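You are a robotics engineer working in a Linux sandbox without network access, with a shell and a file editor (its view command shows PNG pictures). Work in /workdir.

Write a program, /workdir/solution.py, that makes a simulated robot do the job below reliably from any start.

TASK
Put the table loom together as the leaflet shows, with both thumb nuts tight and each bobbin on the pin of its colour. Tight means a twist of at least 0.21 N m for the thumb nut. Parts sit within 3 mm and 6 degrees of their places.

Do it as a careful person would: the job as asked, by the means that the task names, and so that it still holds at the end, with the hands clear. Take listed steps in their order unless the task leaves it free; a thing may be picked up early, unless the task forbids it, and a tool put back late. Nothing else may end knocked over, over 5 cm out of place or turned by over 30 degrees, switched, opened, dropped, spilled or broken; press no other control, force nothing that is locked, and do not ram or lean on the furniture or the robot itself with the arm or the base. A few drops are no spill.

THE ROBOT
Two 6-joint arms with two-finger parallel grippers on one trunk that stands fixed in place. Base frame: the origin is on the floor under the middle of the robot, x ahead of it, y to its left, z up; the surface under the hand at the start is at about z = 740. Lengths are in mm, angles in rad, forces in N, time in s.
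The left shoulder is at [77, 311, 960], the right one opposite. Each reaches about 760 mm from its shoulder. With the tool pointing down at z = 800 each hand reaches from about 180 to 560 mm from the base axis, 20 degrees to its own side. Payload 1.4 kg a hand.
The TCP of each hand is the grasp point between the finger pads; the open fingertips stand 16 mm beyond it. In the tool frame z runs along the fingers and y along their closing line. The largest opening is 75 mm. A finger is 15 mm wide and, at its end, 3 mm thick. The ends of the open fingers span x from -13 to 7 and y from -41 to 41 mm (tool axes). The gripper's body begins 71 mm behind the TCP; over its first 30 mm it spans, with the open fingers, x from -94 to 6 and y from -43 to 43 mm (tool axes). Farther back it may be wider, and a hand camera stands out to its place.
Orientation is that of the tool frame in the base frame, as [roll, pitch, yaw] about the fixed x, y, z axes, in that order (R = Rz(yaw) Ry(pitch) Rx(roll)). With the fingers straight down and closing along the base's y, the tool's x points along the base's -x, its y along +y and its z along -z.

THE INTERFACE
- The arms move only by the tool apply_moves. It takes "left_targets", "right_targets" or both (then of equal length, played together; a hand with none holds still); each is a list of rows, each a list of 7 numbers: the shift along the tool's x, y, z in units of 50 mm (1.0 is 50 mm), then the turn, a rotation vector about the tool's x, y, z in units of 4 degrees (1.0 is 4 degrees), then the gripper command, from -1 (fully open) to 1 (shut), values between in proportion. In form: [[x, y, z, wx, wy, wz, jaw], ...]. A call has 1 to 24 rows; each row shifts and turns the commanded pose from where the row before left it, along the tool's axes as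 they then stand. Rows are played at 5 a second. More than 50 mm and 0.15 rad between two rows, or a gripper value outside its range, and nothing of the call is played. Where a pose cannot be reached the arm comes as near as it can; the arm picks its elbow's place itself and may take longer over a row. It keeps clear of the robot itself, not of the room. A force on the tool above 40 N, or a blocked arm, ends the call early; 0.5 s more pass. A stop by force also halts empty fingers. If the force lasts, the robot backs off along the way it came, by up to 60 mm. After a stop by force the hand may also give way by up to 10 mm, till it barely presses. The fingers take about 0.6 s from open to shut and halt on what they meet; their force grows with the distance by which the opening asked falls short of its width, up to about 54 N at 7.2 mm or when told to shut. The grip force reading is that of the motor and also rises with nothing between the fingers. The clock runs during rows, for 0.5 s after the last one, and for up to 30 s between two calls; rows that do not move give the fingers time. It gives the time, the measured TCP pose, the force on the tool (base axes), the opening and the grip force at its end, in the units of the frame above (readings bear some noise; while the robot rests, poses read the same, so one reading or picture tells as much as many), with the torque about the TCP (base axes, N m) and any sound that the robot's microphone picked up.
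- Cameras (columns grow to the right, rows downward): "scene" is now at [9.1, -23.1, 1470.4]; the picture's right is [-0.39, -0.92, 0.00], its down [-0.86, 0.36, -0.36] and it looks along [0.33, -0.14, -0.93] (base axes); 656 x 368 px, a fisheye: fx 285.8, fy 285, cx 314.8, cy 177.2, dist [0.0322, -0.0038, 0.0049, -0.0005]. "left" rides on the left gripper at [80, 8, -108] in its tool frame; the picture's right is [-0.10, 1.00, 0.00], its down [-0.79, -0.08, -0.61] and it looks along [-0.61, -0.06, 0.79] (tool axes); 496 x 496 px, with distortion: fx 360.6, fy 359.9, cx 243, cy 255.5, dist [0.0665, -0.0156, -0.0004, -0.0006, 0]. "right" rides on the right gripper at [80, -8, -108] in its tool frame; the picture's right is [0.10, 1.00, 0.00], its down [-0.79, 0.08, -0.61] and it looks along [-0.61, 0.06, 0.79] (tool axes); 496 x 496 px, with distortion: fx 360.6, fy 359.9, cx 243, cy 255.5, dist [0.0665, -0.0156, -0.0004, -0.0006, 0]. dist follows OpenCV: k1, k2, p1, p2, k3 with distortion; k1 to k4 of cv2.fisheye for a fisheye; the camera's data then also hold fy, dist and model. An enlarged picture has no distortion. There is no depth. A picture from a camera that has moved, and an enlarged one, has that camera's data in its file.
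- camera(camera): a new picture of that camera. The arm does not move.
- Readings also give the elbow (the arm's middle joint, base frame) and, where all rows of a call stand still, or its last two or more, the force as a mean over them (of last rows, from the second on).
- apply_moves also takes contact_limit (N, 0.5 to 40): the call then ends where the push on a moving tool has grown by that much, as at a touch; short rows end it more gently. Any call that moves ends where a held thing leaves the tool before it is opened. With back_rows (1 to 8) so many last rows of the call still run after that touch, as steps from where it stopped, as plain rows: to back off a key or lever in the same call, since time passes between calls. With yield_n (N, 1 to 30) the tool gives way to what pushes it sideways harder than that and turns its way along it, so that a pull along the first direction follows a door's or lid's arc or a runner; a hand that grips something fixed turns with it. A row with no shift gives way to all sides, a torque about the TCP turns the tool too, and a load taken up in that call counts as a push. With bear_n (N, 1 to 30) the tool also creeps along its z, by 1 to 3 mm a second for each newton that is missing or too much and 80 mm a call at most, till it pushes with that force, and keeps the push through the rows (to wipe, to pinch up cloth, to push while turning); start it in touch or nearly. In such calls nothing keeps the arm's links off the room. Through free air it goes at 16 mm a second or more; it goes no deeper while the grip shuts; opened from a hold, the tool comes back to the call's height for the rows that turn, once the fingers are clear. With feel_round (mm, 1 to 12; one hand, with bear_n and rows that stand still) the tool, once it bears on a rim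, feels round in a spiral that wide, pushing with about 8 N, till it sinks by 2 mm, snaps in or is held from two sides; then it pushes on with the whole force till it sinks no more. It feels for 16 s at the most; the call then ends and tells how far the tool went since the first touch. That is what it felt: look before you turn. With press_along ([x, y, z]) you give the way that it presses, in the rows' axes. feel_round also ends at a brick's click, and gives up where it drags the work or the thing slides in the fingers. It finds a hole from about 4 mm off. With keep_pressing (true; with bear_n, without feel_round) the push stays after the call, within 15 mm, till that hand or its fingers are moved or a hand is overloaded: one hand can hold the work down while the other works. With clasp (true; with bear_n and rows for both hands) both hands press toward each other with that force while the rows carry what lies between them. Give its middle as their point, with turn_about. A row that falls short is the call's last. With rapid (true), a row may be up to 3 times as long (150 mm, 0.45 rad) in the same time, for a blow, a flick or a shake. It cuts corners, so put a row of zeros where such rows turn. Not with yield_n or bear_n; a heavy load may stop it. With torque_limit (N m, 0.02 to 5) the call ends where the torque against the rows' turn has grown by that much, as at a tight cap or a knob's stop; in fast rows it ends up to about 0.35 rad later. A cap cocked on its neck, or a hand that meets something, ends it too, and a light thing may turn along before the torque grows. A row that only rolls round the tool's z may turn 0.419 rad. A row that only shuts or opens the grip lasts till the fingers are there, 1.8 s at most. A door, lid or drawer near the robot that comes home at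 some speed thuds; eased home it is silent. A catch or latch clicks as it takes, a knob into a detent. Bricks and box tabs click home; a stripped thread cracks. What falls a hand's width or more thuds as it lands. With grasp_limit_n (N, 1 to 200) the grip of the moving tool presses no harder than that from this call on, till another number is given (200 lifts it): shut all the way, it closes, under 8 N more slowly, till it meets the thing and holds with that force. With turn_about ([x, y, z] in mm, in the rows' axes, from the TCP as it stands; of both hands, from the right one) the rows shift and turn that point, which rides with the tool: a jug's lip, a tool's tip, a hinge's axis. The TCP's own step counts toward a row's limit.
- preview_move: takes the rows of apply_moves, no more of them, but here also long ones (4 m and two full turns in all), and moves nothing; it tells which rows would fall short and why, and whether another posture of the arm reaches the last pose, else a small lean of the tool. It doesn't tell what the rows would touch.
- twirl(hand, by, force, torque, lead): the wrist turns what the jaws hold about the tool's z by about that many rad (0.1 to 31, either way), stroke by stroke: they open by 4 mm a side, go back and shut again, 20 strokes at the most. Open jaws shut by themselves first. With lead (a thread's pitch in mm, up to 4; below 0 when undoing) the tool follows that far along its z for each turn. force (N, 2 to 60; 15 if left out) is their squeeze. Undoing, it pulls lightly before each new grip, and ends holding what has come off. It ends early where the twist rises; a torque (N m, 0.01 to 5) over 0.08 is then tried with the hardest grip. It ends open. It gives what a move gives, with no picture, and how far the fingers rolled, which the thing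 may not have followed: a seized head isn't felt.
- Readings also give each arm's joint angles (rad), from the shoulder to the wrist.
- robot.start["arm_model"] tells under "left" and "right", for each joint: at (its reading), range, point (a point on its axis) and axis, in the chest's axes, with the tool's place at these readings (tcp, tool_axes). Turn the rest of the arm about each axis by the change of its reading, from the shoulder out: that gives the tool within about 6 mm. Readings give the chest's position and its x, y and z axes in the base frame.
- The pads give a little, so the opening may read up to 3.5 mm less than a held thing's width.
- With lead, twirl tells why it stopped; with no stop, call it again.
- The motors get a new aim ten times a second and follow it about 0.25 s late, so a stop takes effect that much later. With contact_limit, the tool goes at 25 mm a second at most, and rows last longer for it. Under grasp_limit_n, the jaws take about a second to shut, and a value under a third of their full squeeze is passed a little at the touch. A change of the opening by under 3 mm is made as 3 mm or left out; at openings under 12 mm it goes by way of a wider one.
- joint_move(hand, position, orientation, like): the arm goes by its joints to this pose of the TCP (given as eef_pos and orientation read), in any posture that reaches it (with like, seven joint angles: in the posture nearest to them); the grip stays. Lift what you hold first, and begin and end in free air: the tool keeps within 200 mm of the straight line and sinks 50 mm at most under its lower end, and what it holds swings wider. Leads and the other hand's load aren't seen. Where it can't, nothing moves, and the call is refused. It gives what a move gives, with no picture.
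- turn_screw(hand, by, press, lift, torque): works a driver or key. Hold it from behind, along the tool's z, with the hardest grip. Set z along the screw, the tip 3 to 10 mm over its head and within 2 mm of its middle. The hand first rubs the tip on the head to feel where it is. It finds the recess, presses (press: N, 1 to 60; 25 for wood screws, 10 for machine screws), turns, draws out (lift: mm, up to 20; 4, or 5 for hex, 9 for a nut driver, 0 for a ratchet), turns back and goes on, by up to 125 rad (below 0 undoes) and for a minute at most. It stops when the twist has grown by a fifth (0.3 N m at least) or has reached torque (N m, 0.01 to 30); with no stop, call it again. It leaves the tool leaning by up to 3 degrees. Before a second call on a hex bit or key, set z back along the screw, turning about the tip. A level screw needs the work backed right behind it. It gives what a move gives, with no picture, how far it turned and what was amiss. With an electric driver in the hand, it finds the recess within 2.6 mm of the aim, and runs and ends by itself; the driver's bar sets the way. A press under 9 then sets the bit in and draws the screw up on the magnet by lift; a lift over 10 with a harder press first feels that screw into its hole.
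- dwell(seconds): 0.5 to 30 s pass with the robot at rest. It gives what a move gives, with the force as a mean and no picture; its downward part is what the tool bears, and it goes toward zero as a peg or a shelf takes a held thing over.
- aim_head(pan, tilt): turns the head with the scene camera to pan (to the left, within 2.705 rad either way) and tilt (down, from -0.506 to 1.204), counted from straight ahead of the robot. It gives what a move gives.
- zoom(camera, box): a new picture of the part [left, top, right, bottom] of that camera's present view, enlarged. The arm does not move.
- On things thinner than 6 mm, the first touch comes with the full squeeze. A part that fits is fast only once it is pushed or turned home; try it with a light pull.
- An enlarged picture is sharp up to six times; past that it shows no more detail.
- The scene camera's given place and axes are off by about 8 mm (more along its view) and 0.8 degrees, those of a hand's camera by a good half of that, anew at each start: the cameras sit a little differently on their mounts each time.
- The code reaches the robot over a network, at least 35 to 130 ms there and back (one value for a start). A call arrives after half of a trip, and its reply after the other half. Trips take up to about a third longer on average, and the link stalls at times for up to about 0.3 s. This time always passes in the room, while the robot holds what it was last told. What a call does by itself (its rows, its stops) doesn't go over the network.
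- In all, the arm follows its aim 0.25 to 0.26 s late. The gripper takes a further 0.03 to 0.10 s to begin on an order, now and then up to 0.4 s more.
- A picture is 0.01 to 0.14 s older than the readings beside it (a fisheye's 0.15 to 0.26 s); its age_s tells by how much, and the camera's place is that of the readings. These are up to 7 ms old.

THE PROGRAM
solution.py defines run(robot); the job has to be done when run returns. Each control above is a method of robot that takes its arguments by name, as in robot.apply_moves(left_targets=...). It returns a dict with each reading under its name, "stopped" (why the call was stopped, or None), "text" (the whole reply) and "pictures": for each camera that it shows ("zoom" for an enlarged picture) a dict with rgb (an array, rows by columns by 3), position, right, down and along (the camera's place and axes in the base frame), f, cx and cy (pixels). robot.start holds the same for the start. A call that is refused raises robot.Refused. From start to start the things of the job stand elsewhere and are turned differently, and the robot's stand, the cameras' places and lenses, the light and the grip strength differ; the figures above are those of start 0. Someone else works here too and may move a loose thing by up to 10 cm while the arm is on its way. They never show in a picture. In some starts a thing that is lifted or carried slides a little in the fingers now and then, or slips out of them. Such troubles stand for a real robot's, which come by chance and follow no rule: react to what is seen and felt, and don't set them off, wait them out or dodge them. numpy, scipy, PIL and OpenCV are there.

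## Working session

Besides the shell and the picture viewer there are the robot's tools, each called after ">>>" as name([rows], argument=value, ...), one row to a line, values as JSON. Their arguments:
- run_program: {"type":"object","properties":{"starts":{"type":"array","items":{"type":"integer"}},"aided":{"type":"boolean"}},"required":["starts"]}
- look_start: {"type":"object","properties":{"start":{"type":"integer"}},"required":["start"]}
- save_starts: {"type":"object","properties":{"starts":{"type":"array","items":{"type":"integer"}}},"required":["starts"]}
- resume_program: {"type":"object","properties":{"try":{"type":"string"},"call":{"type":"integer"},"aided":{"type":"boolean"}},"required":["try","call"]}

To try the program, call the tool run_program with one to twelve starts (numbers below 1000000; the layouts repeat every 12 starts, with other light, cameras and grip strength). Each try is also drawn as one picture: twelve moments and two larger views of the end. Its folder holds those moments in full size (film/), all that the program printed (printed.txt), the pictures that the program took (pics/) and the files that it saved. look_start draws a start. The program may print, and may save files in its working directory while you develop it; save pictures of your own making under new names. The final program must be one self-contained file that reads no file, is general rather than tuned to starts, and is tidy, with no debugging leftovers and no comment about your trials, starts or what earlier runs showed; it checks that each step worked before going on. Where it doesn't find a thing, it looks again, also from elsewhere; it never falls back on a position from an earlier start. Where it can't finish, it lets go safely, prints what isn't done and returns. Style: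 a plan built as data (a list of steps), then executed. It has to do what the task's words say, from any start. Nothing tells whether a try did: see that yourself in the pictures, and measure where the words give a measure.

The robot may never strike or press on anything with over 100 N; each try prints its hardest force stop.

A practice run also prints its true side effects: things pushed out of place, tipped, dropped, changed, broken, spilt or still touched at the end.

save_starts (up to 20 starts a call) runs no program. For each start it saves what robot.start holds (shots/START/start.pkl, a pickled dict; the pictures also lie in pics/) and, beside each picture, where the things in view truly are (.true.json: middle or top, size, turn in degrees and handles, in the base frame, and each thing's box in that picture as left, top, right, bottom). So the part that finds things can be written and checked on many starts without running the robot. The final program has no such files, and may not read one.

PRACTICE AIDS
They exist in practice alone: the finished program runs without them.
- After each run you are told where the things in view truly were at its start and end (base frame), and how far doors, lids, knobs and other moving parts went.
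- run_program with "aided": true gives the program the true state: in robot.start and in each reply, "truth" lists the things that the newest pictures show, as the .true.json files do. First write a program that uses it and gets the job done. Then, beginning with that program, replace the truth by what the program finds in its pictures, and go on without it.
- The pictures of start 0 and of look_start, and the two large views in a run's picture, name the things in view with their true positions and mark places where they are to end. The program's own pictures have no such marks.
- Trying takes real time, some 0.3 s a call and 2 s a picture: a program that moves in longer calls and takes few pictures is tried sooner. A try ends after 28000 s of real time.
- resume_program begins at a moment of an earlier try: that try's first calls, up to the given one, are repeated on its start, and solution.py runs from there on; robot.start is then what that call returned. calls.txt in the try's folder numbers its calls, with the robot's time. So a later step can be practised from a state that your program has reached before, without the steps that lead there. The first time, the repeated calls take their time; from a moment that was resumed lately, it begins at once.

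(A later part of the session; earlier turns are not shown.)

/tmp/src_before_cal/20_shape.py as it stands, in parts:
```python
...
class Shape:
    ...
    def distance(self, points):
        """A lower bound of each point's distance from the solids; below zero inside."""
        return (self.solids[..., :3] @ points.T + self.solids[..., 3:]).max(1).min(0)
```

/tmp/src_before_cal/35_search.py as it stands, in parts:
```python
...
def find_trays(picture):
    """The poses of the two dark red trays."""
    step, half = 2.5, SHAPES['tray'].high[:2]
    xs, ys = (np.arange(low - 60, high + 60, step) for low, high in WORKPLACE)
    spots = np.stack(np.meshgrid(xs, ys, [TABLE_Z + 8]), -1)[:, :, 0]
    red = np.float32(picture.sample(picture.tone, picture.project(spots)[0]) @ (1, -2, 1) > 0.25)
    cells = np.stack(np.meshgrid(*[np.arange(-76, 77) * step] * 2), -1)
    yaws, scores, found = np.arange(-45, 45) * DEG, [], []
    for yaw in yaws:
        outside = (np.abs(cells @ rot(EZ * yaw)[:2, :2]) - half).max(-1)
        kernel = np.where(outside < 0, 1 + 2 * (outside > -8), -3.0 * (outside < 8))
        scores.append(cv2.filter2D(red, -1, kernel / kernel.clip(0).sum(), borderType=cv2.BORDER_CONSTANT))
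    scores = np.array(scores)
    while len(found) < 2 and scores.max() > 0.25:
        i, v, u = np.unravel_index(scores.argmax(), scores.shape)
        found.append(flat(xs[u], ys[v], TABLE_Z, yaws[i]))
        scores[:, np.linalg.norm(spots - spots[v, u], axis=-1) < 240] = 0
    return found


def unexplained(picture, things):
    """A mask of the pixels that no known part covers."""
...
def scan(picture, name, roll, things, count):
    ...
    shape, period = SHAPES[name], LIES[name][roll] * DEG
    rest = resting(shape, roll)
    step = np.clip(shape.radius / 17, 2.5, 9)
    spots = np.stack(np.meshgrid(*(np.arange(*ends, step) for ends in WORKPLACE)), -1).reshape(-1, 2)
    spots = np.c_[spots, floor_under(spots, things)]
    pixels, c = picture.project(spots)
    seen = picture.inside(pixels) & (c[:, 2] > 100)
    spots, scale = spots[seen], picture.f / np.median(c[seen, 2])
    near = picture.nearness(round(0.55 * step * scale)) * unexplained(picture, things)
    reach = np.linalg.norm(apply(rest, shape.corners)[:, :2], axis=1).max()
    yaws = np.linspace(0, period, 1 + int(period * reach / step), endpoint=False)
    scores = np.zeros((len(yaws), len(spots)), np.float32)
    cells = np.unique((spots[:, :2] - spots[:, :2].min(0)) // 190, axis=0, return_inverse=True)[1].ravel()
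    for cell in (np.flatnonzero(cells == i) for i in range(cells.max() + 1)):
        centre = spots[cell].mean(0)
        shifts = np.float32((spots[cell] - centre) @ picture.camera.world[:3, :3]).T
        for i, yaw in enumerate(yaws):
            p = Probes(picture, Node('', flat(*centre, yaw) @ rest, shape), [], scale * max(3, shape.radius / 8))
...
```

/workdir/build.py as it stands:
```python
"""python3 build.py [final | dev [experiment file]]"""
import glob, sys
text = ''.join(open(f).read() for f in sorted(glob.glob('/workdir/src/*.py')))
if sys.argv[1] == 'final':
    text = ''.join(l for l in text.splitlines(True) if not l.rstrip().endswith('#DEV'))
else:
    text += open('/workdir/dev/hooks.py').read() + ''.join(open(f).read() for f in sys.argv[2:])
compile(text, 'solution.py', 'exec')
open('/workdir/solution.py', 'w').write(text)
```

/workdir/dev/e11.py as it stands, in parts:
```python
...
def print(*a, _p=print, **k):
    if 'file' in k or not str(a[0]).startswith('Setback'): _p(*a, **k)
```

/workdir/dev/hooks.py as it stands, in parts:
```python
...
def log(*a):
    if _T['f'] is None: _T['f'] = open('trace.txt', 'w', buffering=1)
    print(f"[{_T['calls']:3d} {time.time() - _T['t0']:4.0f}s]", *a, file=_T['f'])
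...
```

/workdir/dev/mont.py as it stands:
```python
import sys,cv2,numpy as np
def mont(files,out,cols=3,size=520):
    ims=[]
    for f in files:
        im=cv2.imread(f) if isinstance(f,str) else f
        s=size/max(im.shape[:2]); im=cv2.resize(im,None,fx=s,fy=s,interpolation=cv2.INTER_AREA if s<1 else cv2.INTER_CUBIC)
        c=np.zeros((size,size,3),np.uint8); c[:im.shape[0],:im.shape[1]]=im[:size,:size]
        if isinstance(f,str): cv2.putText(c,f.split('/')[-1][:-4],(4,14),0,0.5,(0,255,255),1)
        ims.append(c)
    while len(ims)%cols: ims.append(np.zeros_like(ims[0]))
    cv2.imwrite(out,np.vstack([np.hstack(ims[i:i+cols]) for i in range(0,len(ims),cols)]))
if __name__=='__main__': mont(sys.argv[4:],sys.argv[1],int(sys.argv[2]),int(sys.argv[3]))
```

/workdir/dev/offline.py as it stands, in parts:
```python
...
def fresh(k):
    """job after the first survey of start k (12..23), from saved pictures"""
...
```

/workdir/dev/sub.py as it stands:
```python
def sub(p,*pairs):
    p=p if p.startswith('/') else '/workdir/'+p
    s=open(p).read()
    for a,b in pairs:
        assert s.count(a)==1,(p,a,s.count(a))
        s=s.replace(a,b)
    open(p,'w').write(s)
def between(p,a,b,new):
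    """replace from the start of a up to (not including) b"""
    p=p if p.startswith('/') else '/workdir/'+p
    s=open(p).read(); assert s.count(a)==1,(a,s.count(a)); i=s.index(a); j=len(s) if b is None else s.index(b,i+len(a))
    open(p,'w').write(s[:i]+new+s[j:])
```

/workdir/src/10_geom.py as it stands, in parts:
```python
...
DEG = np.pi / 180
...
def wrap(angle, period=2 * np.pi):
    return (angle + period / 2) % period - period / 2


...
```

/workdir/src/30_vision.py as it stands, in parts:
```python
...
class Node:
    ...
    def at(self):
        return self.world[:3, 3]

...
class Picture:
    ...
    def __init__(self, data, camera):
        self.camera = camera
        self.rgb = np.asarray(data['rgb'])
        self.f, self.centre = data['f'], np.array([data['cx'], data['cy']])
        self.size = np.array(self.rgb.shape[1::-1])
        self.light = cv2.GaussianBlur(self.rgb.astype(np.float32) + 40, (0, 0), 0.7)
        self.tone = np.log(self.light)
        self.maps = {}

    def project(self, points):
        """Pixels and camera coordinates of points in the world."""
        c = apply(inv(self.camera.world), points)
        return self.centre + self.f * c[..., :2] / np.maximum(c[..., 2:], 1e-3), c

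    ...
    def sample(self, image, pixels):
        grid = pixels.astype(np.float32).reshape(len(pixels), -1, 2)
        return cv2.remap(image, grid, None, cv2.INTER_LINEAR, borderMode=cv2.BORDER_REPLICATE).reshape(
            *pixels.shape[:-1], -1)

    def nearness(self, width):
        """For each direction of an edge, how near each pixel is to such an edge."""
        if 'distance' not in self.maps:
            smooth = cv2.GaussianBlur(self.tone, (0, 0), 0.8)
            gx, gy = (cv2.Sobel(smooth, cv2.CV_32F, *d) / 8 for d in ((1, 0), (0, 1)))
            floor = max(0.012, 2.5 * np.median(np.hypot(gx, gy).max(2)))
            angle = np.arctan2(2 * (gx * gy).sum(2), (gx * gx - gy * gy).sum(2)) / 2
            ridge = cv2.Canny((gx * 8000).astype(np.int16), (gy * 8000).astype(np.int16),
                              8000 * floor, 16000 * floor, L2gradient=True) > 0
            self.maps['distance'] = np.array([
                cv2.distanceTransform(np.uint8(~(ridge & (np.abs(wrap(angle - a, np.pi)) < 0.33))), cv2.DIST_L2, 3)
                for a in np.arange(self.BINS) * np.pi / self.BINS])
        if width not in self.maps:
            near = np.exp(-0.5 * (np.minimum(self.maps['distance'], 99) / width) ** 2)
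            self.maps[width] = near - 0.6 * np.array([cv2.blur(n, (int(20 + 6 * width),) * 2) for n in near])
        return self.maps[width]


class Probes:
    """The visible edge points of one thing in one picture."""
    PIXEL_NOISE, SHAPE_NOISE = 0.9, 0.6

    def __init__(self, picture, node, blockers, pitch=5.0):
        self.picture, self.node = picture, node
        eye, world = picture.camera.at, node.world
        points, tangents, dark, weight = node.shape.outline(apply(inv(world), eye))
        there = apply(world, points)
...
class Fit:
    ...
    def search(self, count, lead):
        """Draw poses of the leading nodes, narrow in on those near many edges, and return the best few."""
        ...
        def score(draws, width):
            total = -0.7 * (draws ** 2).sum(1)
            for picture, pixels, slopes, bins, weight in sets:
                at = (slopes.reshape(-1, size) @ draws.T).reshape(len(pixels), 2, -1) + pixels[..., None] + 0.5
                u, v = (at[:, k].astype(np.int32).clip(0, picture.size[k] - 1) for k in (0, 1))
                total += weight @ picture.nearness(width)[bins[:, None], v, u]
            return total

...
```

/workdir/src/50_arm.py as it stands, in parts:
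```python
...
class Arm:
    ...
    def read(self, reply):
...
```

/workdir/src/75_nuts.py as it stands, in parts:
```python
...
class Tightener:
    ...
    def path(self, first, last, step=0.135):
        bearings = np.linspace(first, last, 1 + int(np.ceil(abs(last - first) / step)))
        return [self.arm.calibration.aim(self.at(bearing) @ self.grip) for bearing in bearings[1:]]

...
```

```bash
cd /workdir && cat dev/hooks.py dev/e11.py dev/offline.py dev/sub.py dev/sum.py dev/stat.py dev/tr.sh
```

```text
# ======================= DEV =======================
import os, pickle, time
np.set_printoptions(precision=1, suppress=True, linewidth=220)
_T = {'f': None, 'n': 0, 'calls': 0, 't0': time.time(), 'rt': 0.0, 'clock': 0}
def dg(g): return np.r_[g[:3], np.asarray(g[3:6]) / DEG]
def log(*a):
    if _T['f'] is None: _T['f'] = open('trace.txt', 'w', buffering=1)
    print(f"[{_T['calls']:3d} {time.time() - _T['t0']:4.0f}s]", *a, file=_T['f'])
def show(fit, text):
    _T['n'] += 1
    log(f"  p{_T['n']:03d}", text)
    os.makedirs('ov', exist_ok=True)
    for k, pic in enumerate(fit.pictures):
        s = 1.5 if pic.size[0] < 1000 else 1
        im = cv2.resize(pic.rgb[..., ::-1], None, fx=s, fy=s, interpolation=cv2.INTER_CUBIC)
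        for p in fit.probes:
            if p.picture is pic:
                for (u, v), m in zip((p.pixels() + .5) * s - .5, p.miss):
                    cv2.circle(im, (int(round(u * 8)), int(round(v * 8))), 8, (0, 255, 0) if abs(m) < 1 else (255, 0, 255), -1, cv2.LINE_AA, 3)
        cv2.imwrite(f"ov/p{_T['n']:03d}{'' if k == 0 else k}.jpg", im, [1, 88])
class Rec:
    def __init__(s, robot): s.r = robot; s.start = robot.start; s.Refused = robot.Refused; s.log = [('start', {}, robot.start)]; s.last = robot.start; s.keep = False
    def __getattr__(s, n):
        def f(**k):
            t = time.time(); r = getattr(s.r, n)(**k); _T['calls'] += 1; _T['rt'] += time.time() - t; s.last = r
            if s.keep: s.log.append((n, k, r))
            for line in r.get('text', '').split('\n'):
                if 'sound' in line.lower() or 'heard' in line.lower(): log('  HEARD', line[:200])
            return r
        return f
def save_state(job, name='state'):
    pickle.dump(state_of(job.bench)[0], open(f"{name}_{_T['calls']}.pkl", 'wb')); log('saved', name, _T['calls'])
def dump_look(b, arm, focus, doubts, watched, arms):
    d, idx = state_of(b); d.update(fisheye=None, start=None, arm=arm.name, focus=idx(focus), doubts=doubts, watched=watched, n=1 + watched + len(arms) - 1, pic=_T['n'] + 1, truth=b.robot.last.get('truth'))
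    with open('looks.pkl', 'ab') as f: pickle.dump(d, f)
def state_of(b):
    nodes = b.things + b.lost + b.fences + list(b.pins.values()); i = 0
    while i < len(nodes):
        if isinstance(nodes[i].parent, Thing) and nodes[i].parent not in nodes: nodes.append(nodes[i].parent)
        i += 1
    idx = lambda n: None if n is None else nodes.index(n) if n in nodes else n.name
    d = dict(v=2, calls=_T['calls'], fisheye=b.fisheye, neck=b.neck.local, head=b.head.local, headcov=b.head.cov, start=b.robot.start0 if 'start0' in b.robot.__dict__ else b.robot.start,
             nodes=[dict({k: v for k, v in t.__dict__.items() if k != 'shape'}, parent=idx(t.parent)) for t in nodes],
             things=list(map(idx, b.things)), lost=list(map(idx, b.lost)), fences=list(map(idx, b.fences)), pins={k: idx(v) for k, v in b.pins.items()}, board=idx(b.board),
             arms=[dict(state=a.calibration.state, cov=a.calibration.cov, cam=a.camera.local, held=idx(a.held), sense=a.calibration.sense, hand=a.hand.local, fingers=[f.local for f in a.fingers], limbs=[f.local for f in a.limbs],
                        rest={k: v for k, v in a.__dict__.items() if isinstance(v, (np.ndarray, float, int))}) for a in b.arms])
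    return d, idx
def load_state(robot, path):
    d = pickle.load(open(path, 'rb')) if isinstance(path, str) else path; robot.start = robot.start0 = d['start']; job = Job(robot); b = job.bench; _T['calls'] = d['calls']
    b.fisheye = d['fisheye']; b.neck.local = d.get('neck', np.eye(4)); b.head.local, b.head.cov = d['head'], d.get('headcov', spread(8, .8)); job.nodes = nodes = []
    node = lambda i: None if i is None else nodes[i] if isinstance(i, int) else [a.hand for a in b.arms if a.name == i][0]
    if 'v' in d:
        for t in d['nodes']: n = Thing(t['name'], t['local']); n.__dict__.update(t); nodes.append(n)
        for n in nodes: n.parent = node(n.parent)
        b.things, b.lost, b.fences = (list(map(node, d[k])) for k in ('things', 'lost', 'fences')); b.pins = {k: node(v) for k, v in d['pins'].items()}; b.board = node(d['board'])
    for a, s in zip(b.arms, d['arms']):
        a.calibration.state, a.camera.local, a.held, a.hand.local = s['state'], s['cam'], node(s['held']), s['hand']; a.__dict__.update(s['rest']); a.calibration.sense = s['sense']
        if 'v' in d: a.calibration.cov = s['cov']
        if len(s['state']) == 36: a.calibration.state = np.delete(s['state'], [9, 10, 11]); a.calibration.cov = np.delete(np.delete(s['cov'], [9, 10, 11], 0), [9, 10, 11], 1) if 'v' in d else a.calibration.first_cov
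        for f, m in zip(a.fingers + a.limbs, s['fingers'] + s['limbs']): f.local = m
    return job
def desc(arm, T):
    q, sp, room, _ = arm.calibration.inverse(T[None]); z = T[:3, 2]
    return f'{T[:3,3].round()} lean {np.degrees(np.arccos(-z[2])):.0f} az {np.degrees(np.arctan2(z[1],z[0])):.0f} tiltY {np.degrees(np.arcsin(T[2,1])):.0f} spare {sp[0]:.0f} room {room[0]:.2f}'
_run = globals().get('run')
def run(robot):
    import traceback
    _T.update(f=None, n=0, calls=0, t0=time.time(), rt=0.0)
    R = Rec(robot)
    try: (globals().get('experiment') or _run)(R)
    except Exception: log(traceback.format_exc()); print('CRASH', traceback.format_exc().split(chr(10))[-2][:150])
    finally:
        log('end; robot time', round(_T['rt']), 'cpu', round(time.process_time()), 'clock', R.last.get('clock'))
        if R.keep: pickle.dump(R.log, open('log.pkl', 'wb'))
def truth_of(b, part):
    """truth minus estimate, of the part's middle"""
    ts = [t for t in b.robot.last.get('truth') or [] if part.name in t['name']]
    if not ts: return ''
    t = min(ts, key=lambda t: np.linalg.norm(np.array(t['centre']) - part.middle))
    bo = [np.array(x['centre']) - b.board.middle for x in b.robot.last.get('truth') if 'board' in x['name']]
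    return f"truth-est {np.array(t['centre']) - part.middle - (bo[0] if bo else 0)}{'' if bo else '*'} tilt {t.get('tilt')}"
_tighten = Tightener.tighten
def _safe(self):
    import traceback
    try: _tighten(self)
    except (Setback, self.bench.robot.Refused): raise
    except Exception: log(traceback.format_exc()); self.nut.tight = True
Tightener.tighten = _safe
Job.TRIES = 5
def print(*a, _p=print, **k):
    if 'file' in k or not str(a[0]).startswith('Setback'): _p(*a, **k)
exec(open('/workdir/dev/lib.py').read())
_h=open('/workdir/dev/hooks.py').read(); exec(_h[_h.index('def desc('):_h.index('_run =')])
import json
exec(_h[_h.index('def save_state('):_h.index('def desc(')]); _T={'calls':0}
def truth_of(*a): return ''
def dump_look(*a): pass
class _R: pass
def state(path): return load_state(_R(), path)
def picdata(path):
    d=json.load(open(path.replace('.png','.json'))); d['rgb']=cv2.imread(path)[...,::-1].copy(); return d
def pics_of(run): return sorted(p for p in glob.glob(f'/workdir/runs/{run}/pics/*zoom.png'))
def pano(path, head):
    d=pickle.load(open(path[:-3]+'pkl','rb')); d['rgb']=cv2.imread(path)[...,::-1].copy(); return Picture(d, head)
def fresh(k):
    """job after the first survey of start k (12..23), from saved pictures"""
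    import os
    if os.path.exists(f'/tmp/fresh{k}_16.pkl'): return state(f'/tmp/fresh{k}_16.pkl')
    job=state(f'/workdir/runs/023_start{k}/state_16.pkl'); b=job.bench; pics=pics_of(f'023_start{k}')[-2:]
    b.panorama=lambda: pano(f'/workdir/runs/023_start{k}/pano_14.png', b.head)
    b.shoot=lambda arm,*a: Picture(picdata(pics[b.arms.index(arm)]), arm.camera)
    job.surveyor.find_head_mount=lambda cov: setattr(b.head,'cov',Surveyor.STEADY)
    for a in b.arms: a.calibration=Calibration(a.link); a.hand.local=a.calibration.predict(a.q)[0]
    print('missing', job.surveyor.survey()); save_state(job, f'/tmp/fresh{k}'); return job
def pic_by_call(run):
    calls=[int(l.split()[0]) for l in open(f'/workdir/runs/{run}/calls.txt') if l.split()[-1]=='zoom']
    pics=sorted(glob.glob(f'/workdir/runs/{run}/pics/*zoom.png'),key=lambda p:int(p.split('/')[-1].split('_')[0]))
    assert len(calls)==len(pics),(len(calls),len(pics))
    return dict(zip(calls,pics))
def looks(run):
    """all look dumps of a run"""
    out=[]
    with open(f'/workdir/runs/{run}/looks.pkl','rb') as f:
        while True:
            try: out.append(pickle.load(f))
            except EOFError: return out
_base={}
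def at_look(run,d):
    """job, arm, focus at a dumped look; its pictures come from the run's folder"""
    if run not in _base:
        s=pickle.load(open(sorted(glob.glob(f'/workdir/runs/{run}/state_*.pkl'))[0],'rb')); _base[run]=(s['start'],s['fisheye'],pic_by_call(run))
    start,fish,pics=_base[run]; job=state(dict(d,start=start,fisheye=fish)); b=job.bench
    arm=[a for a in b.arms if a.name==d['arm']][0]; c=d['calls']-d['n']+1
    b.shoot=lambda a,*_: Picture(picdata(pics[c if a is arm else d['calls']]),a.camera); b.glance=lambda p: picdata(pics[c+1])
    return job,arm,None if d['focus'] is None else job.nodes[d['focus']]
def sub(p,*pairs):
    p=p if p.startswith('/') else '/workdir/'+p
    s=open(p).read()
    for a,b in pairs:
        assert s.count(a)==1,(p,a,s.count(a))
        s=s.replace(a,b)
    open(p,'w').write(s)
def between(p,a,b,new):
    """replace from the start of a up to (not including) b"""
    p=p if p.startswith('/') else '/workdir/'+p
    s=open(p).read(); assert s.count(a)==1,(a,s.count(a)); i=s.index(a); j=len(s) if b is None else s.index(b,i+len(a))
    open(p,'w').write(s[:i]+new+s[j:])
"""python3 dev/sum.py RUN : one line per start of steps and setbacks"""
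import glob,re,sys
for d in sorted(glob.glob(f'/workdir/runs/{sys.argv[1]}_start*'),key=lambda d:int(d.split('start')[1])):
    out=[]; step=None; last=''
    for l in open(d+'/trace.txt'):
        m=re.match(r'\[\s*(\d+)\s+(\d+)s\] (STEP|SETBACK|end|  STOPPED|  gone:|  HEARD|Traceback)(.*)',l)
        if not m: continue
        c,t,k,r=m.groups(); r=r.strip()
        if k=='STEP': step=r.replace('fit the ','').replace('tighten the ','T:')
        elif k=='SETBACK': out.append(f'{c}<{step}> {r[:60]}')
        elif k=='end': out.append(f'end {t}s')
        else: out.append(f'{c} {k.strip()} {r[:45]}')
    print(d.split('start')[1]+':',' | '.join(out)[:int(sys.argv[2]) if len(sys.argv)>2 else 900])
"""python3 dev/stat.py RUN : attempts per step, look retries"""
import glob,re,sys,collections
A=collections.defaultdict(list)
for d in sorted(glob.glob(f'/workdir/runs/{sys.argv[1]}_start*')):
    k=d.split('start')[1]; step=None; c=collections.defaultdict(collections.Counter); last=None
    for l in open(d+'/trace.txt'):
        m=re.match(r'\[\s*(\d+)\s+(\d+)s\] (.*)',l)
        if not m: continue
        call,_,r=m.groups()
        if r.startswith('STEP'): step=r[5:].replace('fit the ','').replace('tighten the ','T:')
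        for key,pat in (('g','at grip'),('o','over seat'),('p','pressed'),('r','released')):
            if pat in r: c[step][key]+=1
        if ' look ' in r:
            if call==last: c[step]['x']+=1
            last=call
    for s,n in c.items(): A[s].append(f"{k}:{n['g']}{n['o']}{n['p']}{n['r']}"+(f"x{n['x']}" if n['x'] else ''))
print('start: at-grip, over-seat, pressed, released, x extra fits')
for s,v in A.items(): print(f'{str(s):14}',' '.join(v))
#!/bin/bash
# dev/tr.sh RUN_START FROM TO [grep -v pattern] : trace lines between two call numbers
awk -v a=$2 -v b=$3 '{c=substr($0,2,index($0,"s]")); split(c,x," "); if (x[1]+0>=a && x[1]+0<=b) print}' /workdir/runs/$1/trace.txt | grep -v "${4:-XXXX}" | sed -E 's/ +/ /g; s/^\[ ?([0-9]+) [0-9]+s\]/\1/; s/-0\. /0 /g; s/\. / /g' | cut -c1-${5:-190}
```

```bash
cd /workdir && cat dev/lib.py | head -40; free -m; cat > /tmp/mem.py <<'E'
exec(open('/workdir/dev/offline.py').read())
import resource,os,time
k=int(sys.argv[1])
if os.path.exists(f'/tmp/fresh{k}_16.pkl'): os.rename(f'/tmp/fresh{k}_16.pkl',f'/tmp/fresh{k}_16.old')
print('after import',resource.getrusage(0).ru_maxrss//1024); t=time.time()
job=fresh(k); print('after survey',resource.getrusage(0).ru_maxrss//1024, time.time()-t)
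for t in job.bench.things: print(t.name,t.colour,t.at.round(2))
E
python3 /tmp/mem.py 12 2>&1 | cut -c1-200
```

```text
import glob,pickle,sys,time
sys.path.insert(0,'/workdir/dev')
log=print
def show(f,t): print(t)
for _f in sorted(glob.glob('/workdir/src/*.py')):
    exec(compile(open(_f).read(),_f,'exec'))
from mont import mont
np.set_printoptions(precision=2,suppress=True,linewidth=200)
def campose(d): 
    return pose(d['position'],Rotation.from_matrix(np.array([d['right'],d['down'],d['along']]).T).as_matrix())
def dg(g): return np.r_[g[:3],g[3:]/DEG]
def overlay(fit,pic,scale=2,box=None):
    im=cv2.resize(pic.rgb[...,::-1],None,fx=scale,fy=scale,interpolation=cv2.INTER_CUBIC).copy()
    for p in fit.probes:
        if p.picture is pic:
            miss=p.miss if p.miss is not None else np.zeros(len(p))
            for (u,v),m in zip((p.pixels()+.5)*scale-.5,miss):
                cv2.circle(im,(int(round(u*8)),int(round(v*8))),9,(0,255,0) if abs(m)<1 else (255,0,255),-1,cv2.LINE_AA,3)
    return im
def loadlog(run): return pickle.load(open(glob.glob(f'/workdir/runs/{run:03d}_*/log.pkl')[0],'rb'))
def true_world(truth):
    out=[]
    for t in truth:
        k=[k for k in SHAPES if k in t['name']]
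        if not k: continue
        k=k[0]; x,y,z=t['centre']; yaw=t['yaw']*DEG
        if k in('board','side','rail','tray'): yaw+=np.pi/2
        z0=z if k=='roller' else t['foot_top_z'][0]
        out.append(Node(t['name'],flat(x,y,z0,yaw),SHAPES[k],cov=spread((1,1,.05),(.05,.05,1))))
    return out
               total        used        free      shared  buff/cache   available
Mem:            3984         373        3515          13         341        3611
Swap:              0           0           0
after import 382
  board 0.94 at [585.39 -67.91 740.  ]
survey boa 0.94 sid 0.84 sid 0.82 hed 0.73 rol 0.92 rol 0.82 rai 0.88 rai 0.81 com 0.78 bob 0.86 bob 0.84 bob 0.83 nut 0.93 nut 0.93 head [-0.02  0.12  0.02 -0.01 -0.    0.  ]
look left hand [-0.24  5.07  2.22  0.44 -1.31  1.05] rest [  0.84 859.9 ] grades 0.78
look right hand [3.48 2.2  1.29 1.37 0.03 1.06] rest [  0.78 686.9 ] grades 0.69
missing []
saved /tmp/fresh12 16
after survey 716 22.698755264282227
board None [585.6  -68.14 740.  ]
tray None [ 555. -320.  740.]
tray None [560. 195. 740.]
side None [560.12 246.31 743.57]
side None [559.95 296.26 743.51]
heddle None [561.97  97.83 742.83]
roller white [ 649.03 -320.41  759.51]
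roller red [ 586.39 -319.84  759.39]
rail None [559.96 196.31 744.13]
rail None [560.24 146.61 743.9 ]
comb None [ 483.3  -407.68  744.19]
bobbin yellow [ 521.81 -289.04  743.47]
bobbin blue [ 522.06 -227.08  743.48]
bobbin red [ 521.08 -351.08  743.59]
nut None [ 459.32 -323.45  743.58]
nut None [ 459.8  -258.75  743.51]
```

```bash
cd /workdir && cat > /tmp/ed.py <<'E'
import sys; sys.path.insert(0,'/workdir/dev')
from sub import *
sub('src/20_shape.py',("""        return (self.solids[..., :3] @ points.T + self.solids[..., 3:]).max(1).min(0)
""","""        return np.concatenate([(self.solids[..., :3] @ some.T + self.solids[..., 3:]).max(1).min(0)
                               for some in np.array_split(points, 1 + len(points) // 4000)])
"""))
sub('src/30_vision.py',("""        self.light = cv2.GaussianBlur(self.rgb.astype(np.float32) + 40, (0, 0), 0.7)
        self.tone = np.log(self.light)
        self.maps = {}
""","""        self.light = cv2.GaussianBlur(self.rgb.astype(np.float32) + 40, (0, 0), 0.7)
        self.distances, self.maps = None, {}
"""))
between('src/30_vision.py',"    def nearness(self, width):","class Probes:",'''    def ridges(self):
        """The picture's edge pixels, and the directions across them."""
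        smooth = cv2.GaussianBlur(np.log(self.light), (0, 0), 0.8)
        gx, gy = (cv2.Sobel(smooth, cv2.CV_32F, *d, scale=1000).astype(np.int16) for d in ((1, 0), (0, 1)))
        floor = max(96, 2.5 * np.median(np.hypot(gx[::3, ::3], gy[::3, ::3]).max(2)))
        ridge = cv2.Canny(gx, gy, floor, 2 * floor, L2gradient=True) > 0
        return ridge, np.angle(((gx[ridge] + 1j * gy[ridge]) ** 2).sum(1)) / 2

    def nearness(self, width):
        """For each direction of an edge, how near each pixel is to such an edge, in hundredths."""
        if self.distances is None:
            (ridge, angles), self.distances = self.ridges(), []
            for angle in np.arange(self.BINS) * np.pi / self.BINS:
                blank = np.ones(ridge.shape, np.uint8)
                blank[ridge] = np.abs(wrap(angles - angle, np.pi)) > 0.33
                self.distances.append(np.uint8((5 * cv2.distanceTransform(blank, cv2.DIST_L2, 3) + 0.5).clip(0, 255)))
        if width not in self.maps:
            bell = np.uint8(100.5 * np.exp(-0.5 * (np.arange(256) / 5 / width) ** 2))
            nears = (cv2.LUT(distances, bell) for distances in self.distances)
            self.maps[width] = np.array([np.int8(near - np.float32(0.6) * cv2.blur(near, (int(20 + 6 * width),) * 2))
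                                         for near in nears])
        return self.maps[width]


''')
sub('src/30_vision.py',("total += weight @ picture.nearness(width)[bins[:, None], v, u]","total += weight / 100 @ picture.nearness(width)[bins[:, None], v, u]"))
sub('src/35_search.py',("picture.sample(picture.tone, picture.project(spots)[0]) @ (1, -2, 1) > 0.25","np.log(picture.sample(picture.light, picture.project(spots)[0])) @ (1, -2, 1) > 0.25"),
 ("""    near = picture.nearness(round(0.55 * step * scale)) * unexplained(picture, things)
""","""    near = picture.nearness(round(0.55 * step * scale)) * np.int8(unexplained(picture, things))
"""),
 ("""        scores.append(cv2.filter2D(red, -1, kernel / kernel.clip(0).sum(), borderType=cv2.BORDER_CONSTANT))
    scores = np.array(scores)
""","""        scores[i] = cv2.filter2D(red, -1, kernel / kernel.clip(0).sum(), borderType=cv2.BORDER_CONSTANT)
"""),
 ("""    yaws, scores, found = np.arange(-45, 45) * DEG, [], []
    for yaw in yaws:
""","""    yaws, scores, found = np.arange(-45, 45) * DEG, np.zeros((90, *red.shape), np.float32), []
    for i, yaw in enumerate(yaws):
"""))
E
python3 /tmp/ed.py; grep -n "\.tone" src/* dev/*.py | head; python3 /tmp/mem.py 12 2>&1 | cut -c1-200 | head -12
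```

```text
after import 100
  board 0.94 at [585.39 -67.91 740.  ]
survey boa 0.94 sid 0.85 sid 0.82 hed 0.74 rol 0.92 rol 0.82 rai 0.88 rai 0.81 com 0.79 bob 0.86 bob 0.84 bob 0.82 nut 0.93 nut 0.93 head [-0.03  0.11  0.02 -0.01 -0.    0.  ]
look left hand [-0.25  5.08  2.23  0.44 -1.31  1.05] rest [  0.84 858.9 ] grades 0.78
look right hand [3.44 2.2  1.3  1.37 0.03 1.05] rest [  0.78 687.9 ] grades 0.69
missing []
saved /tmp/fresh12 16
after survey 289 17.398313760757446
board None [585.59 -68.14 740.  ]
tray None [ 555. -320.  740.]
tray None [560. 195. 740.]
side None [560.11 246.31 743.58]
```

```bash
cd /workdir && grep -h "stroke" runs/029_start*/trace.txt | sed -E 's/ +/ /g' | cut -c1-210; ls runs/029_start45/
```

```text
[388 1327s] stroke 6.0 right 8 [ 608. -155. 865.] lean 67 az 80 tiltY -0 spare 37 room 0.41 -> [ 602. -152. 865.] lean 67 az 45 tiltY -0 spare 150 room 0.93 [-6. 0. 15.]
[560 2179s] stroke 8.3 left 12 [602. 12. 863.] lean 90 az -40 tiltY -0 spare 146 room 0.33 -> [611. 16. 863.] lean 90 az -95 tiltY -0 spare 22 room 0.09 [-6. 0. 15.]
[372 1299s] stroke 8.0 right 11 [ 607. -157. 865.] lean 67 az 85 tiltY -0 spare 14 room 0.35 -> [ 599. -153. 865.] lean 67 az 35 tiltY -0 spare 169 room 0.90 [-6. 0. 15.]
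[451 1984s] stroke 8.0 right 11 [ 608. -157. 860.] lean 67 az 85 tiltY -0 spare 13 room 0.35 -> [ 599. -153. 860.] lean 67 az 35 tiltY -0 spare 169 room 0.88 [-6. 0. 15.]
[471 2045s] stroke 7.6 right 11 [ 608. -157. 861.] lean 52 az 80 tiltY -0 spare 16 room 0.55 -> [ 600. -152. 861.] lean 52 az 30 tiltY -0 spare 126 room 1.26 [-6. 0. 15.]
[545 2230s] stroke 9.0 left 12 [600. 11. 863.] lean 83 az -40 tiltY -0 spare 151 room 0.56 -> [610. 15. 863.] lean 83 az -95 tiltY -0 spare 12 room 0.15 [-6. 0. 15.]
[337 1220s] stroke 7.9 right 11 [ 608. -155. 865.] lean 67 az 85 tiltY -0 spare 12 room 0.35 -> [ 600. -150. 865.] lean 67 az 35 tiltY -0 spare 168 room 0.92 [-6. 0. 15.]
[474 2145s] stroke 9.0 left 12 [600. 13. 863.] lean 82 az -40 tiltY 0 spare 151 room 0.55 -> [610. 17. 863.] lean 82 az -95 tiltY -0 spare 12 room 0.15 [-6. 0. 15.]
[492 2188s] stroke 9.0 left 12 [601. 13. 863.] lean 82 az -40 tiltY 0 spare 151 room 0.55 -> [610. 17. 863.] lean 82 az -95 tiltY -0 spare 12 room 0.15 [-6. 0. 15.]
[510 2225s] stroke 9.0 left 12 [600. 13. 863.] lean 82 az -40 tiltY 0 spare 151 room 0.55 -> [610. 17. 863.] lean 82 az -95 tiltY -0 spare 12 room 0.15 [-6. 0. 15.]
[558 2418s] stroke 9.0 left 12 [600. 12. 861.] lean 82 az -40 tiltY 0 spare 151 room 0.55 -> [610. 17. 861.] lean 82 az -95 tiltY -0 spare 13 room 0.16 [-6. 0. 15.]
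[576 2446s] stroke 9.0 left 12 [600. 13. 860.] lean 82 az -40 tiltY 0 spare 151 room 0.55 -> [610. 17. 860.] lean 82 az -95 tiltY -0 spare 13 room 0.16 [-6. 0. 15.]
[379 1290s] stroke 8.1 right 11 [608. -58. 865.] lean 68 az 85 tiltY -0 spare 23 room 0.43 -> [600. -53. 865.] lean 68 az 35 tiltY -0 spare 139 room 1.01 [-6. 0. 15.]
[508 2001s] stroke 8.8 left 12 [600. 110. 864.] lean 82 az -35 tiltY 0 spare 188 room 0.40 -> [609. 115. 864.] lean 82 az -90 tiltY -0 spare 10 room 0.08 [-6. 0. 15.]
[541 2145s] stroke 8.7 left 12 [600. 110. 863.] lean 82 az -35 tiltY -0 spare 187 room 0.40 -> [610. 115. 863.] lean 82 az -90 tiltY -0 spare 10 room 0.08 [-6. 0. 15.]
[363 1264s] stroke 8.0 right 11 [ 608. -206. 865.] lean 67 az 80 tiltY -0 spare 19 room 0.37 -> [ 600. -200. 865.] lean 67 az 30 tiltY -0 spare 177 room 0.96 [-6. 0. 15.]
[502 2037s] stroke 8.6 left 12 [602. -38. 863.] lean 90 az -40 tiltY 0 spare 132 room 0.38 -> [611. -34. 863.] lean 90 az -95 tiltY 0 spare 18 room 0.17 [-6. 0. 15.]
[353 1228s] stroke 8.8 right 12 [606. -58. 865.] lean 67 az 85 tiltY 0 spare 21 room 0.43 -> [598. -52. 865.] lean 67 az 30 tiltY 0 spare 139 room 1.00 [-6. 0. 15.]
[479 1981s] stroke 7.5 left 10 [600. 111. 864.] lean 82 az -45 tiltY -0 spare 174 room 0.52 -> [608. 115. 864.] lean 82 az -90 tiltY -0 spare 12 room 0.11 [-6. 0. 15.]
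[374 1260s] stroke 7.5 right 11 [ 605. -155. 866.] lean 53 az 80 tiltY -0 spare 13 room 0.51 -> [ 597. -149. 866.] lean 53 az 30 tiltY -0 spare 123 room 1.24 [-6. 0. 15.]
[497 1982s] stroke 8.4 left 11 [598. 13. 864.] lean 82 az -40 tiltY 0 spare 147 room 0.56 -> [607. 17. 864.] lean 82 az -90 tiltY -0 spare 34 room 0.21 [-6. 0. 15.]
[339 1206s] stroke 7.3 right 10 [ 608. -157. 865.] lean 67 az 85 tiltY 0 spare 12 room 0.37 -> [ 600. -153. 865.] lean 67 az 40 tiltY -0 spare 162 room 0.93 [-6. 0. 15.]
[362 1281s] stroke 7.2 right 10 [ 608. -157. 865.] lean 67 az 85 tiltY 0 spare 12 room 0.37 -> [ 600. -153. 865.] lean 67 az 40 tiltY -0 spare 161 room 0.93 [-6. 0. 15.]
[383 1363s] stroke 7.1 right 10 [ 607. -157. 865.] lean 60 az 80 tiltY -0 spare 26 room 0.53 -> [ 599. -153. 865.] lean 60 az 35 tiltY -0 spare 146 room 1.15 [-6. 0. 15.]
[509 2043s] stroke 8.4 left 11 [600. 11. 864.] lean 82 az -40 tiltY 0 spare 150 room 0.57 -> [609. 15. 864.] lean 82 az -90 tiltY -0 spare 35 room 0.20 [-6. 0. 15.]
[341 1159s] stroke 7.5 right 10 [607. -55. 865.] lean 67 az 85 tiltY -0 spare 28 room 0.45 -> [600. -51. 865.] lean 68 az 40 tiltY -0 spare 139 room 1.01 [-6. 0. 15.]
[514 1975s] stroke 8.1 left 11 [600. 113. 864.] lean 82 az -40 tiltY 0 spare 183 room 0.48 -> [608. 117. 864.] lean 82 az -90 tiltY 0 spare 12 room 0.11 [-6. 0. 15.]
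[552 2126s] stroke 8.1 left 11 [600. 113. 863.] lean 82 az -40 tiltY 0 spare 182 room 0.48 -> [609. 117. 863.] lean 82 az -90 tiltY -0 spare 11 room 0.11 [-6. 0. 15.]
[343 1238s] stroke 8.9 right 12 [ 607. -108. 865.] lean 68 az 85 tiltY -0 spare 24 room 0.39 -> [ 598. -102. 865.] lean 68 az 30 tiltY 0 spare 163 room 0.87 [-6. 0. 15.]
[512 2137s] stroke 8.4 left 11 [599. 61. 864.] lean 82 az -40 tiltY 0 spare 170 room 0.50 -> [608. 65. 864.] lean 82 az -90 tiltY 0 spare 36 room 0.16 [-6. 0. 15.]
[351 1297s] stroke 6.7 right 9 [ 608. -156. 865.] lean 67 az 80 tiltY -0 spare 34 room 0.40 -> [ 601. -152. 865.] lean 68 az 40 tiltY -0 spare 156 room 1.02 [-6. 0. 15.]
[519 2184s] stroke 9.1 left 12 [601. 11. 864.] lean 82 az -40 tiltY 0 spare 150 room 0.48 -> [611. 15. 864.] lean 82 az -95 tiltY -0 spare 11 room 0.15 [-6. 0. 15.]
calls.txt
film
film.png
looks.pkl
ov
pano_105.jpg
pano_105.pkl
pano_14.jpg
pano_14.pkl
pano_142.jpg
pano_142.pkl
pano_181.jpg
pano_181.pkl
pano_218.jpg
pano_218.pkl
pano_265.jpg
pano_265.pkl
pano_302.jpg
pano_302.pkl
pano_339.jpg
pano_339.pkl
pano_441.jpg
pano_441.pkl
pano_512.jpg
pano_512.pkl
pano_550.jpg
pano_550.pkl
pano_570.jpg
pano_570.pkl
pano_582.jpg
pano_582.pkl
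pano_646.jpg
pano_646.pkl
pano_676.jpg
pano_676.pkl
pano_68.jpg
pano_68.pkl
pics
printed.txt
solution.py
state_107.pkl
state_144.pkl
state_183.pkl
state_226.pkl
state_24.pkl
state_267.pkl
state_304.pkl
state_341.pkl
state_443.pkl
state_514.pkl
state_552.pkl
state_657.pkl
state_688.pkl
state_70.pkl
trace.txt
```

```bash
cd /workdir && dev/tr.sh 029_start45 536 572 "XXXX" 200 | head -70; sed -n '530,545p' runs/029_start45/calls.txt
```

```text
536 lag [-0.2 0.6 0.8 -0.1 -0.1 -0.1] bias [ 1.5 -1.9 0.3 0.2 0 0.3] trail [ 1 -1 1 -1 1 1.]
537 lag [ 0.4 -1.1 0.8 -0.2 0 -0.1] bias [ 1.3 -1.3 1 0.1 -0.1 0.3] trail [ 1 -1 1 -1 1 1.]
538 lag [-0.1 0.2 -2.4 0.2 0.3 0.1] bias [ 1.7 -2.4 1.8 0 -0.1 0.2] trail [ 1 -1 1 -1 1 1.]
539 p141 look left hand [-0.8 -1 -0.5 0 0 0 ] rest [ 0.8 384.2] nut [ 0 0 -0.2 0 0 0 ] [ 0.4 71 ] grades 0.74 0.43
539 p142 look left hand [-0.3 -2.7 -0.4 0.3 0.1 0.4] rest [ 0.9 363.2] nut [ 0 0 0 0 0 0.] [ 0.4 77 ] grades 0.78 0.42
539 SETBACK the nut is not seen
550 p143 survey boa 0.88 sid 0.92 sid 0.91 hed 0.68 rol 0.92 rol 0.94 rai 0.95 rai 0.85 com 0.81 bob 0.91 bob 0.85 bob 0.89 nut 0.93 nut 0.94 head [ 0.2 -0.1 -0.3 0 0 0 ]
551 p144 look left hand [0 -0.5 0.1 0.1 0 0 ] rest [ 0.8 660.8] grades 0.72
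552 p145 look right hand [-0.1 -0.1 0 0 0 0 ] rest [ 0.8 600.6] grades 0.80
552 saved state 552
552 STEP tighten the left nut
552 calibrate left: 39 postures, doubt 1.5
552 calibrate right: 34 postures, doubt 1.2
552 stroke 8.1 left 11 [600 113 863.] lean 82 az -40 tiltY 0 spare 182 room 0.48 -> [609 117 863.] lean 82 az -90 tiltY -0 spare 11 room 0.11 [-6 0 15.]
554 lag [-0.1 0.4 0 -0.1 -0.1 -0.1] bias [ 1.6 -2.3 -0.6 0.2 0.2 0.3] trail [ 1 1 -0.6 -1 1 1 ]
555 p146 look left hand [ 0.1 -0.1 0.5 0 0 0 ] rest [ 0.8 330.7] nut [ 0 0 -0.9 0 0 0 ] [ 0.9 87 ] grades 0.68 0.90 !roller 0.28/18 !roller 0.33/27
556 lag [ 0.2 -0.3 0.3 0 -0.2 -0.2] bias [ 1.5 -1.9 -0.6 0.1 0.1 0.2] trail [ 1 1 -1 -1 1 1.]
557 p147 look left hand [-0.6 -1.1 0.1 0 0 0 ] rest [ 0.8 380.6] nut [0 0 -0.3 0 0 0 ] [ 0.7 66 ] grades 0.69 0.71
557 at grip, off [-0.9 -1.1 -0.1 -0.1 0.1 0.3]
557 nut at 3.61 truth-est [ 0.1 -0.1 -0.1] tilt 0
558 lag [-7.2 -2.1 8.7 -0.9 -0.7 49.7] bias [ 1.8 -2.2 -0.2 0.1 0 0 ] trail [ 1 -1 1 -1 1 1.]
559 STOPPED left: stopped in row 12 (left hand): the held thing left the tool; the commanded pose is now the measured one F [ 1 0.2 -0.1]
559 SETBACK stopped in row 12 (left hand): the held thing left the tool; the commanded pose is now the measured one
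570 p148 survey boa 0.86 sid 0.95 sid 0.51 hed 0.41 rol 0.35 rol 0.32 rai 0.95 rai 0.25 com 0.80 bob 0.90 bob 0.86 bob 0.87 nut 0.22 nut 0.96 head [ 0.1 0 0 0 0 0 ]
570 gone: heddle None [608.1 31.1 747.1]
570 gone: roller white [668 31.3 817.7]
570 gone: roller red [548.4 31.5 817.6]
570 gone: rail None [609 105.7 832 ]
570 gone: nut None [608.7 106.1 847.8]
571 p149 look left hand [ 0.2 0.2 0.2 0 -0.1 0.1] rest [ 0.4 64.8] grades 0.41 !side 0.21/34
571 p150 look left hand [-0.1 0.2 0.7 0.1 -0.1 0.1] rest [ 0.4 62.5] grades 0.37 !side 0.24/34
572 p151 look left hand [-1.2 0.9 2.5 2.4 -0.8 -1.7] rest [ 0.4 63.2] grades 0.34 !board 0.29/29
572 p152 look left hand [-1.3 1 2.1 2.4 -0.9 -1.6] rest [ 0.4 64.2] grades 0.35 !board 0.29/29
572 SETBACK the left hand's camera does not find the table
530 846.0 s apply_moves
531 851.2 s apply_moves
532 856.5 s apply_moves
533 861.7 s apply_moves
534 861.8 s zoom
535 867.4 s apply_moves
536 872.7 s apply_moves
537 877.9 s apply_moves
538 883.2 s apply_moves
539 883.3 s zoom
540 885.5 s apply_moves
541 887.0 s apply_moves
542 892.4 s apply_moves
543 892.5 s zoom
544 892.6 s zoom
545 892.8 s zoom
```

```bash
cd /workdir && sed -n '553,562p' runs/029_start45/calls.txt; cat runs/029_start45/printed.txt | head -20; dev/tr.sh 029_start45 514 536 "look" 200 | head -50
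```

```text
553 901.9 s apply_moves
554 903.9 s apply_moves
555 904.0 s zoom
556 906.4 s apply_moves
557 906.4 s zoom
558 911.1 s apply_moves
559 914.4 s apply_moves
560 917.1 s apply_moves
561 919.0 s apply_moves
562 923.0 s apply_moves
Not done: fit the left side, fit the heddle, fit the warp roller, fit the kilim roller, fit the left rail, fit the left nut, tighten the left nut, fit the yellow bobbin, fit the blue bobbin, fit the red bobbin, fit the comb
514 saved state 514
514 STEP tighten the left nut
514 calibrate left: 39 postures, doubt 1.5
514 calibrate right: 34 postures, doubt 1.2
514 stroke 8.1 left 11 [600 113 864.] lean 82 az -40 tiltY 0 spare 183 room 0.48 -> [608 117 864.] lean 82 az -90 tiltY 0 spare 12 room 0.11 [-6 0 15.]
516 lag [-2.3 -0.2 -2.1 0.2 0.4 0.5] bias [ 3 0.7 2.6 -0.2 -0.4 0 ] trail [ 1 1 -0.6 -1 1 1 ]
518 lag [0 -0.4 0.8 0 0.2 -0.3] bias [ 0.7 0.6 0.4 -0.1 -0.1 0.4] trail [ 1 1 -1 -1 1 1.]
519 at grip, off [-0.3 0.1 -0.6 0.1 -0.2 0.2]
519 nut at 6.09 truth-est [-0.9 -0.3 -0.5] tilt 0
520 lag [-0.7 -0.1 -0.6 0.2 0 -0.1] bias [ 0.7 0.2 1.2 -0.1 0.1 0.2] trail [ 1 -1 1 -1 1 1.]
521 lag [ 0.7 0.1 0.5 0 -0.3 0.1] bias [0.1 0.1 0.7 0.2 0.1 0 ] trail [ 1 -1 1 -1 1 1.]
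522 lag [-0.2 0.6 -1.2 -0.1 0.1 0 ] bias [ 0.7 0.2 1.2 0.2 -0.2 0.2] trail [ 1 -1 1 -1 1 1.]
523 lag [-0.2 -1 -0.1 0.2 0.3 0.1] bias [ 0.5 0.8 0 0.1 -0.1 0.2] trail [ 1 -1 1 -1 1 1.]
524 nut at 5.80 truth-est [0 0 -0.2] tilt 0
525 lag [ 0.9 -0.8 1.7 -0.1 -0.2 0 ] bias [ 0.3 -0.2 0 0.2 0.2 0.3] trail [ 1 -1 1 -1 1 1.]
526 lag [-1 -0.9 -1.9 0.1 0.1 -0.3] bias [ 1.1 -1 1.6 0.1 0 0.3] trail [ 1 -1 1 -1 1 1.]
527 lag [ 0.6 1.5 1.6 -0.1 -0.1 0.2] bias [ 0.1 -1.9 -0.3 0.2 0.1 0 ] trail [ 1 -1 1 -1 1 1.]
528 lag [ 0.1 -2.1 0.4 -0.3 -0.2 0 ] bias [ 0.7 -0.4 1.3 0.2 0 0.2] trail [ 1 -1 1 -1 1 1.]
529 nut at 5.36 truth-est [-0.1 0 -0.8] tilt 0
530 lag [ 0.7 0.8 -1.1 0 0.3 0.1] bias [ 0.8 -2.5 1.7 -0.1 -0.2 0.2] trail [ 1 -1 1 -1 1 1.]
531 lag [ 0 -1 1.1 0.1 -0.1 -0.2] bias [ 1.4 -1.7 0.6 -0.1 0.1 0.3] trail [ 1 -1 1 -1 1 1.]
532 lag [-1 0.5 -1.1 0.3 -0.1 0 ] bias [ 1.5 -2.8 1.7 0 0 0.1] trail [ 1 -1 1 -1 1 1.]
533 lag [-0.1 -0.1 -0.6 -0.3 -0.1 0.3] bias [ 0.5 -2.3 0.6 0.3 0 0.1] trail [ 1 -1 1 -1 1 1.]
534 nut at 4.95 truth-est [ 0.3 0.4 -0.4] tilt 0
535 lag [ 1.2 0.5 0.3 0.2 0.1 -0.1] bias [ 0.4 -2.4 0 0 -0.1 0.4] trail [ 1 -1 1 -1 1 1.]
536 lag [-0.2 0.6 0.8 -0.1 -0.1 -0.1] bias [ 1.5 -1.9 0.3 0.2 0 0.3] trail [ 1 -1 1 -1 1 1.]
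```

```bash
cd /workdir && cat > /tmp/l.py <<'E'
import glob,re,numpy as np
np.set_printoptions(precision=2,suppress=True)
A=[];B=[]
for f in sorted(glob.glob('/workdir/runs/029_start*/trace.txt')):
    new=False
    for l in open(f):
        if ' leg ' in l or '  width' in l or 'stroke' in l: new=True
        m=re.search(r'lag \[(.*?)\] bias \[(.*?)\]',l)
        if m:
            lag,b=(np.array(x.split(),float) for x in m.groups())
            (A if new else B).append(np.r_[lag,b]); new=False
A,B=np.array(A),np.array(B); B=B[np.abs(B[:,5])<10]
for X in (A,B):
    print(len(X))
    for k in (0,0.3,0.5,0.7,1): 
        r=X[:,:6]+(1-k)*X[:,6:]; print(k,np.sqrt((r**2).mean(0)),np.quantile(np.linalg.norm(r[:,:3],axis=1),[.5,.9,.99,1]))
    print('mean needed',(X[:,:6]+X[:,6:]).mean(0))
    print('rot',np.quantile(np.linalg.norm(X[:,3:6]+X[:,9:],axis=1),[.5,.9,.99,1]))
E
python3 /tmp/l.py; grep -B6 "in the way" runs/029_start46/trace.txt | sed -E 's/ +/ /g' | cut -c1-200
```

```text
308
0 [2.31 2.18 2.79 0.22 0.44 0.2 ] [ 2.35  7.86 10.   14.28]
0.3 [1.84 1.69 2.39 0.21 0.38 0.18] [ 2.13  5.91  8.24 12.49]
0.5 [1.63 1.42 2.25 0.22 0.37 0.18] [ 2.2   5.14  8.07 11.35]
0.7 [1.53 1.25 2.24 0.23 0.38 0.18] [ 2.13  4.66  7.84 10.25]
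1 [1.65 1.26 2.46 0.27 0.43 0.21] [ 2.25  4.67  9.73 12.67]
mean needed [ 0.97  0.24  0.88 -0.03 -0.23  0.05]
rot [0.35 0.83 1.47 1.77]
1486
0 [2.89 2.52 3.16 0.28 0.51 0.32] [ 3.66  8.07 11.26 17.5 ]
0.3 [2.14 1.88 2.43 0.23 0.4  0.25] [ 2.74  5.93  8.72 16.04]
0.5 [1.69 1.5  2.04 0.2  0.35 0.22] [ 2.26  4.61  7.86 15.76]
0.7 [1.32 1.22 1.77 0.2  0.31 0.19] [ 1.83  3.55  7.35 15.49]
1 [1.12 1.1  1.73 0.21 0.31 0.2 ] [ 1.57  3.23  7.32 15.12]
mean needed [ 0.83  0.39  1.12 -0.   -0.2   0.09]
rot [0.5  1.   1.71 3.38]
[444 1955s] lag [-0.1 -0.7 0.2 -0.3 -0.2 -0.1] bias [ 2.8 4.9 4.3 -0.1 -0.6 0.2] trail [ 1. 1. 1. -1. -1. 1.]
[445 1957s] p117 look right hand [-0.2 -0.1 -0.5 -0. 0. -0. ] rest [ 0.9 350.1] nut [ 0. -0.1 -0. 0. -0. 0. ] [ 0.9 23. ] grades 0.79 0.86
[445 1957s] at grip, off [-0.2 0.7 -0.5 0.2 0.2 0.1]
[446 1960s] width 27.8 of 28.4
[448 1964s] p118 look right hand [-0. -0.2 -0.4 0.1 0.1 0. ] rest [ 0.9 460. ] nut [-0.3 0. -0.3 0.1 0.2 -0.1] [ 1. 44.] grades 0.78 0.97
[450 1976s] lag [-2.8 3.7 7.4 0.7 -0.8 0.5] bias [ 2.8 4.2 4.5 -0.4 -0.8 0. ] trail [ 1. 1. 1. -1. 1. 1.]
[450 1976s] SETBACK something is in the way
```

```bash
cd /workdir && cat > dev/e14.py <<'E'
def experiment(R):
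    log(R.start['text'])
    for k in range(2):
        r = R.apply_moves(left_targets=[[0,0,0,0,0,0,1-2*40.4/75]]*3); log(r['text'])
    r = R.preview_move(left_targets=[[0,0,0,0,0,0,1-2*40.4/75]]); log(r['text'])
E
python3 build.py dev dev/e14.py
```

```text
(no output)
```

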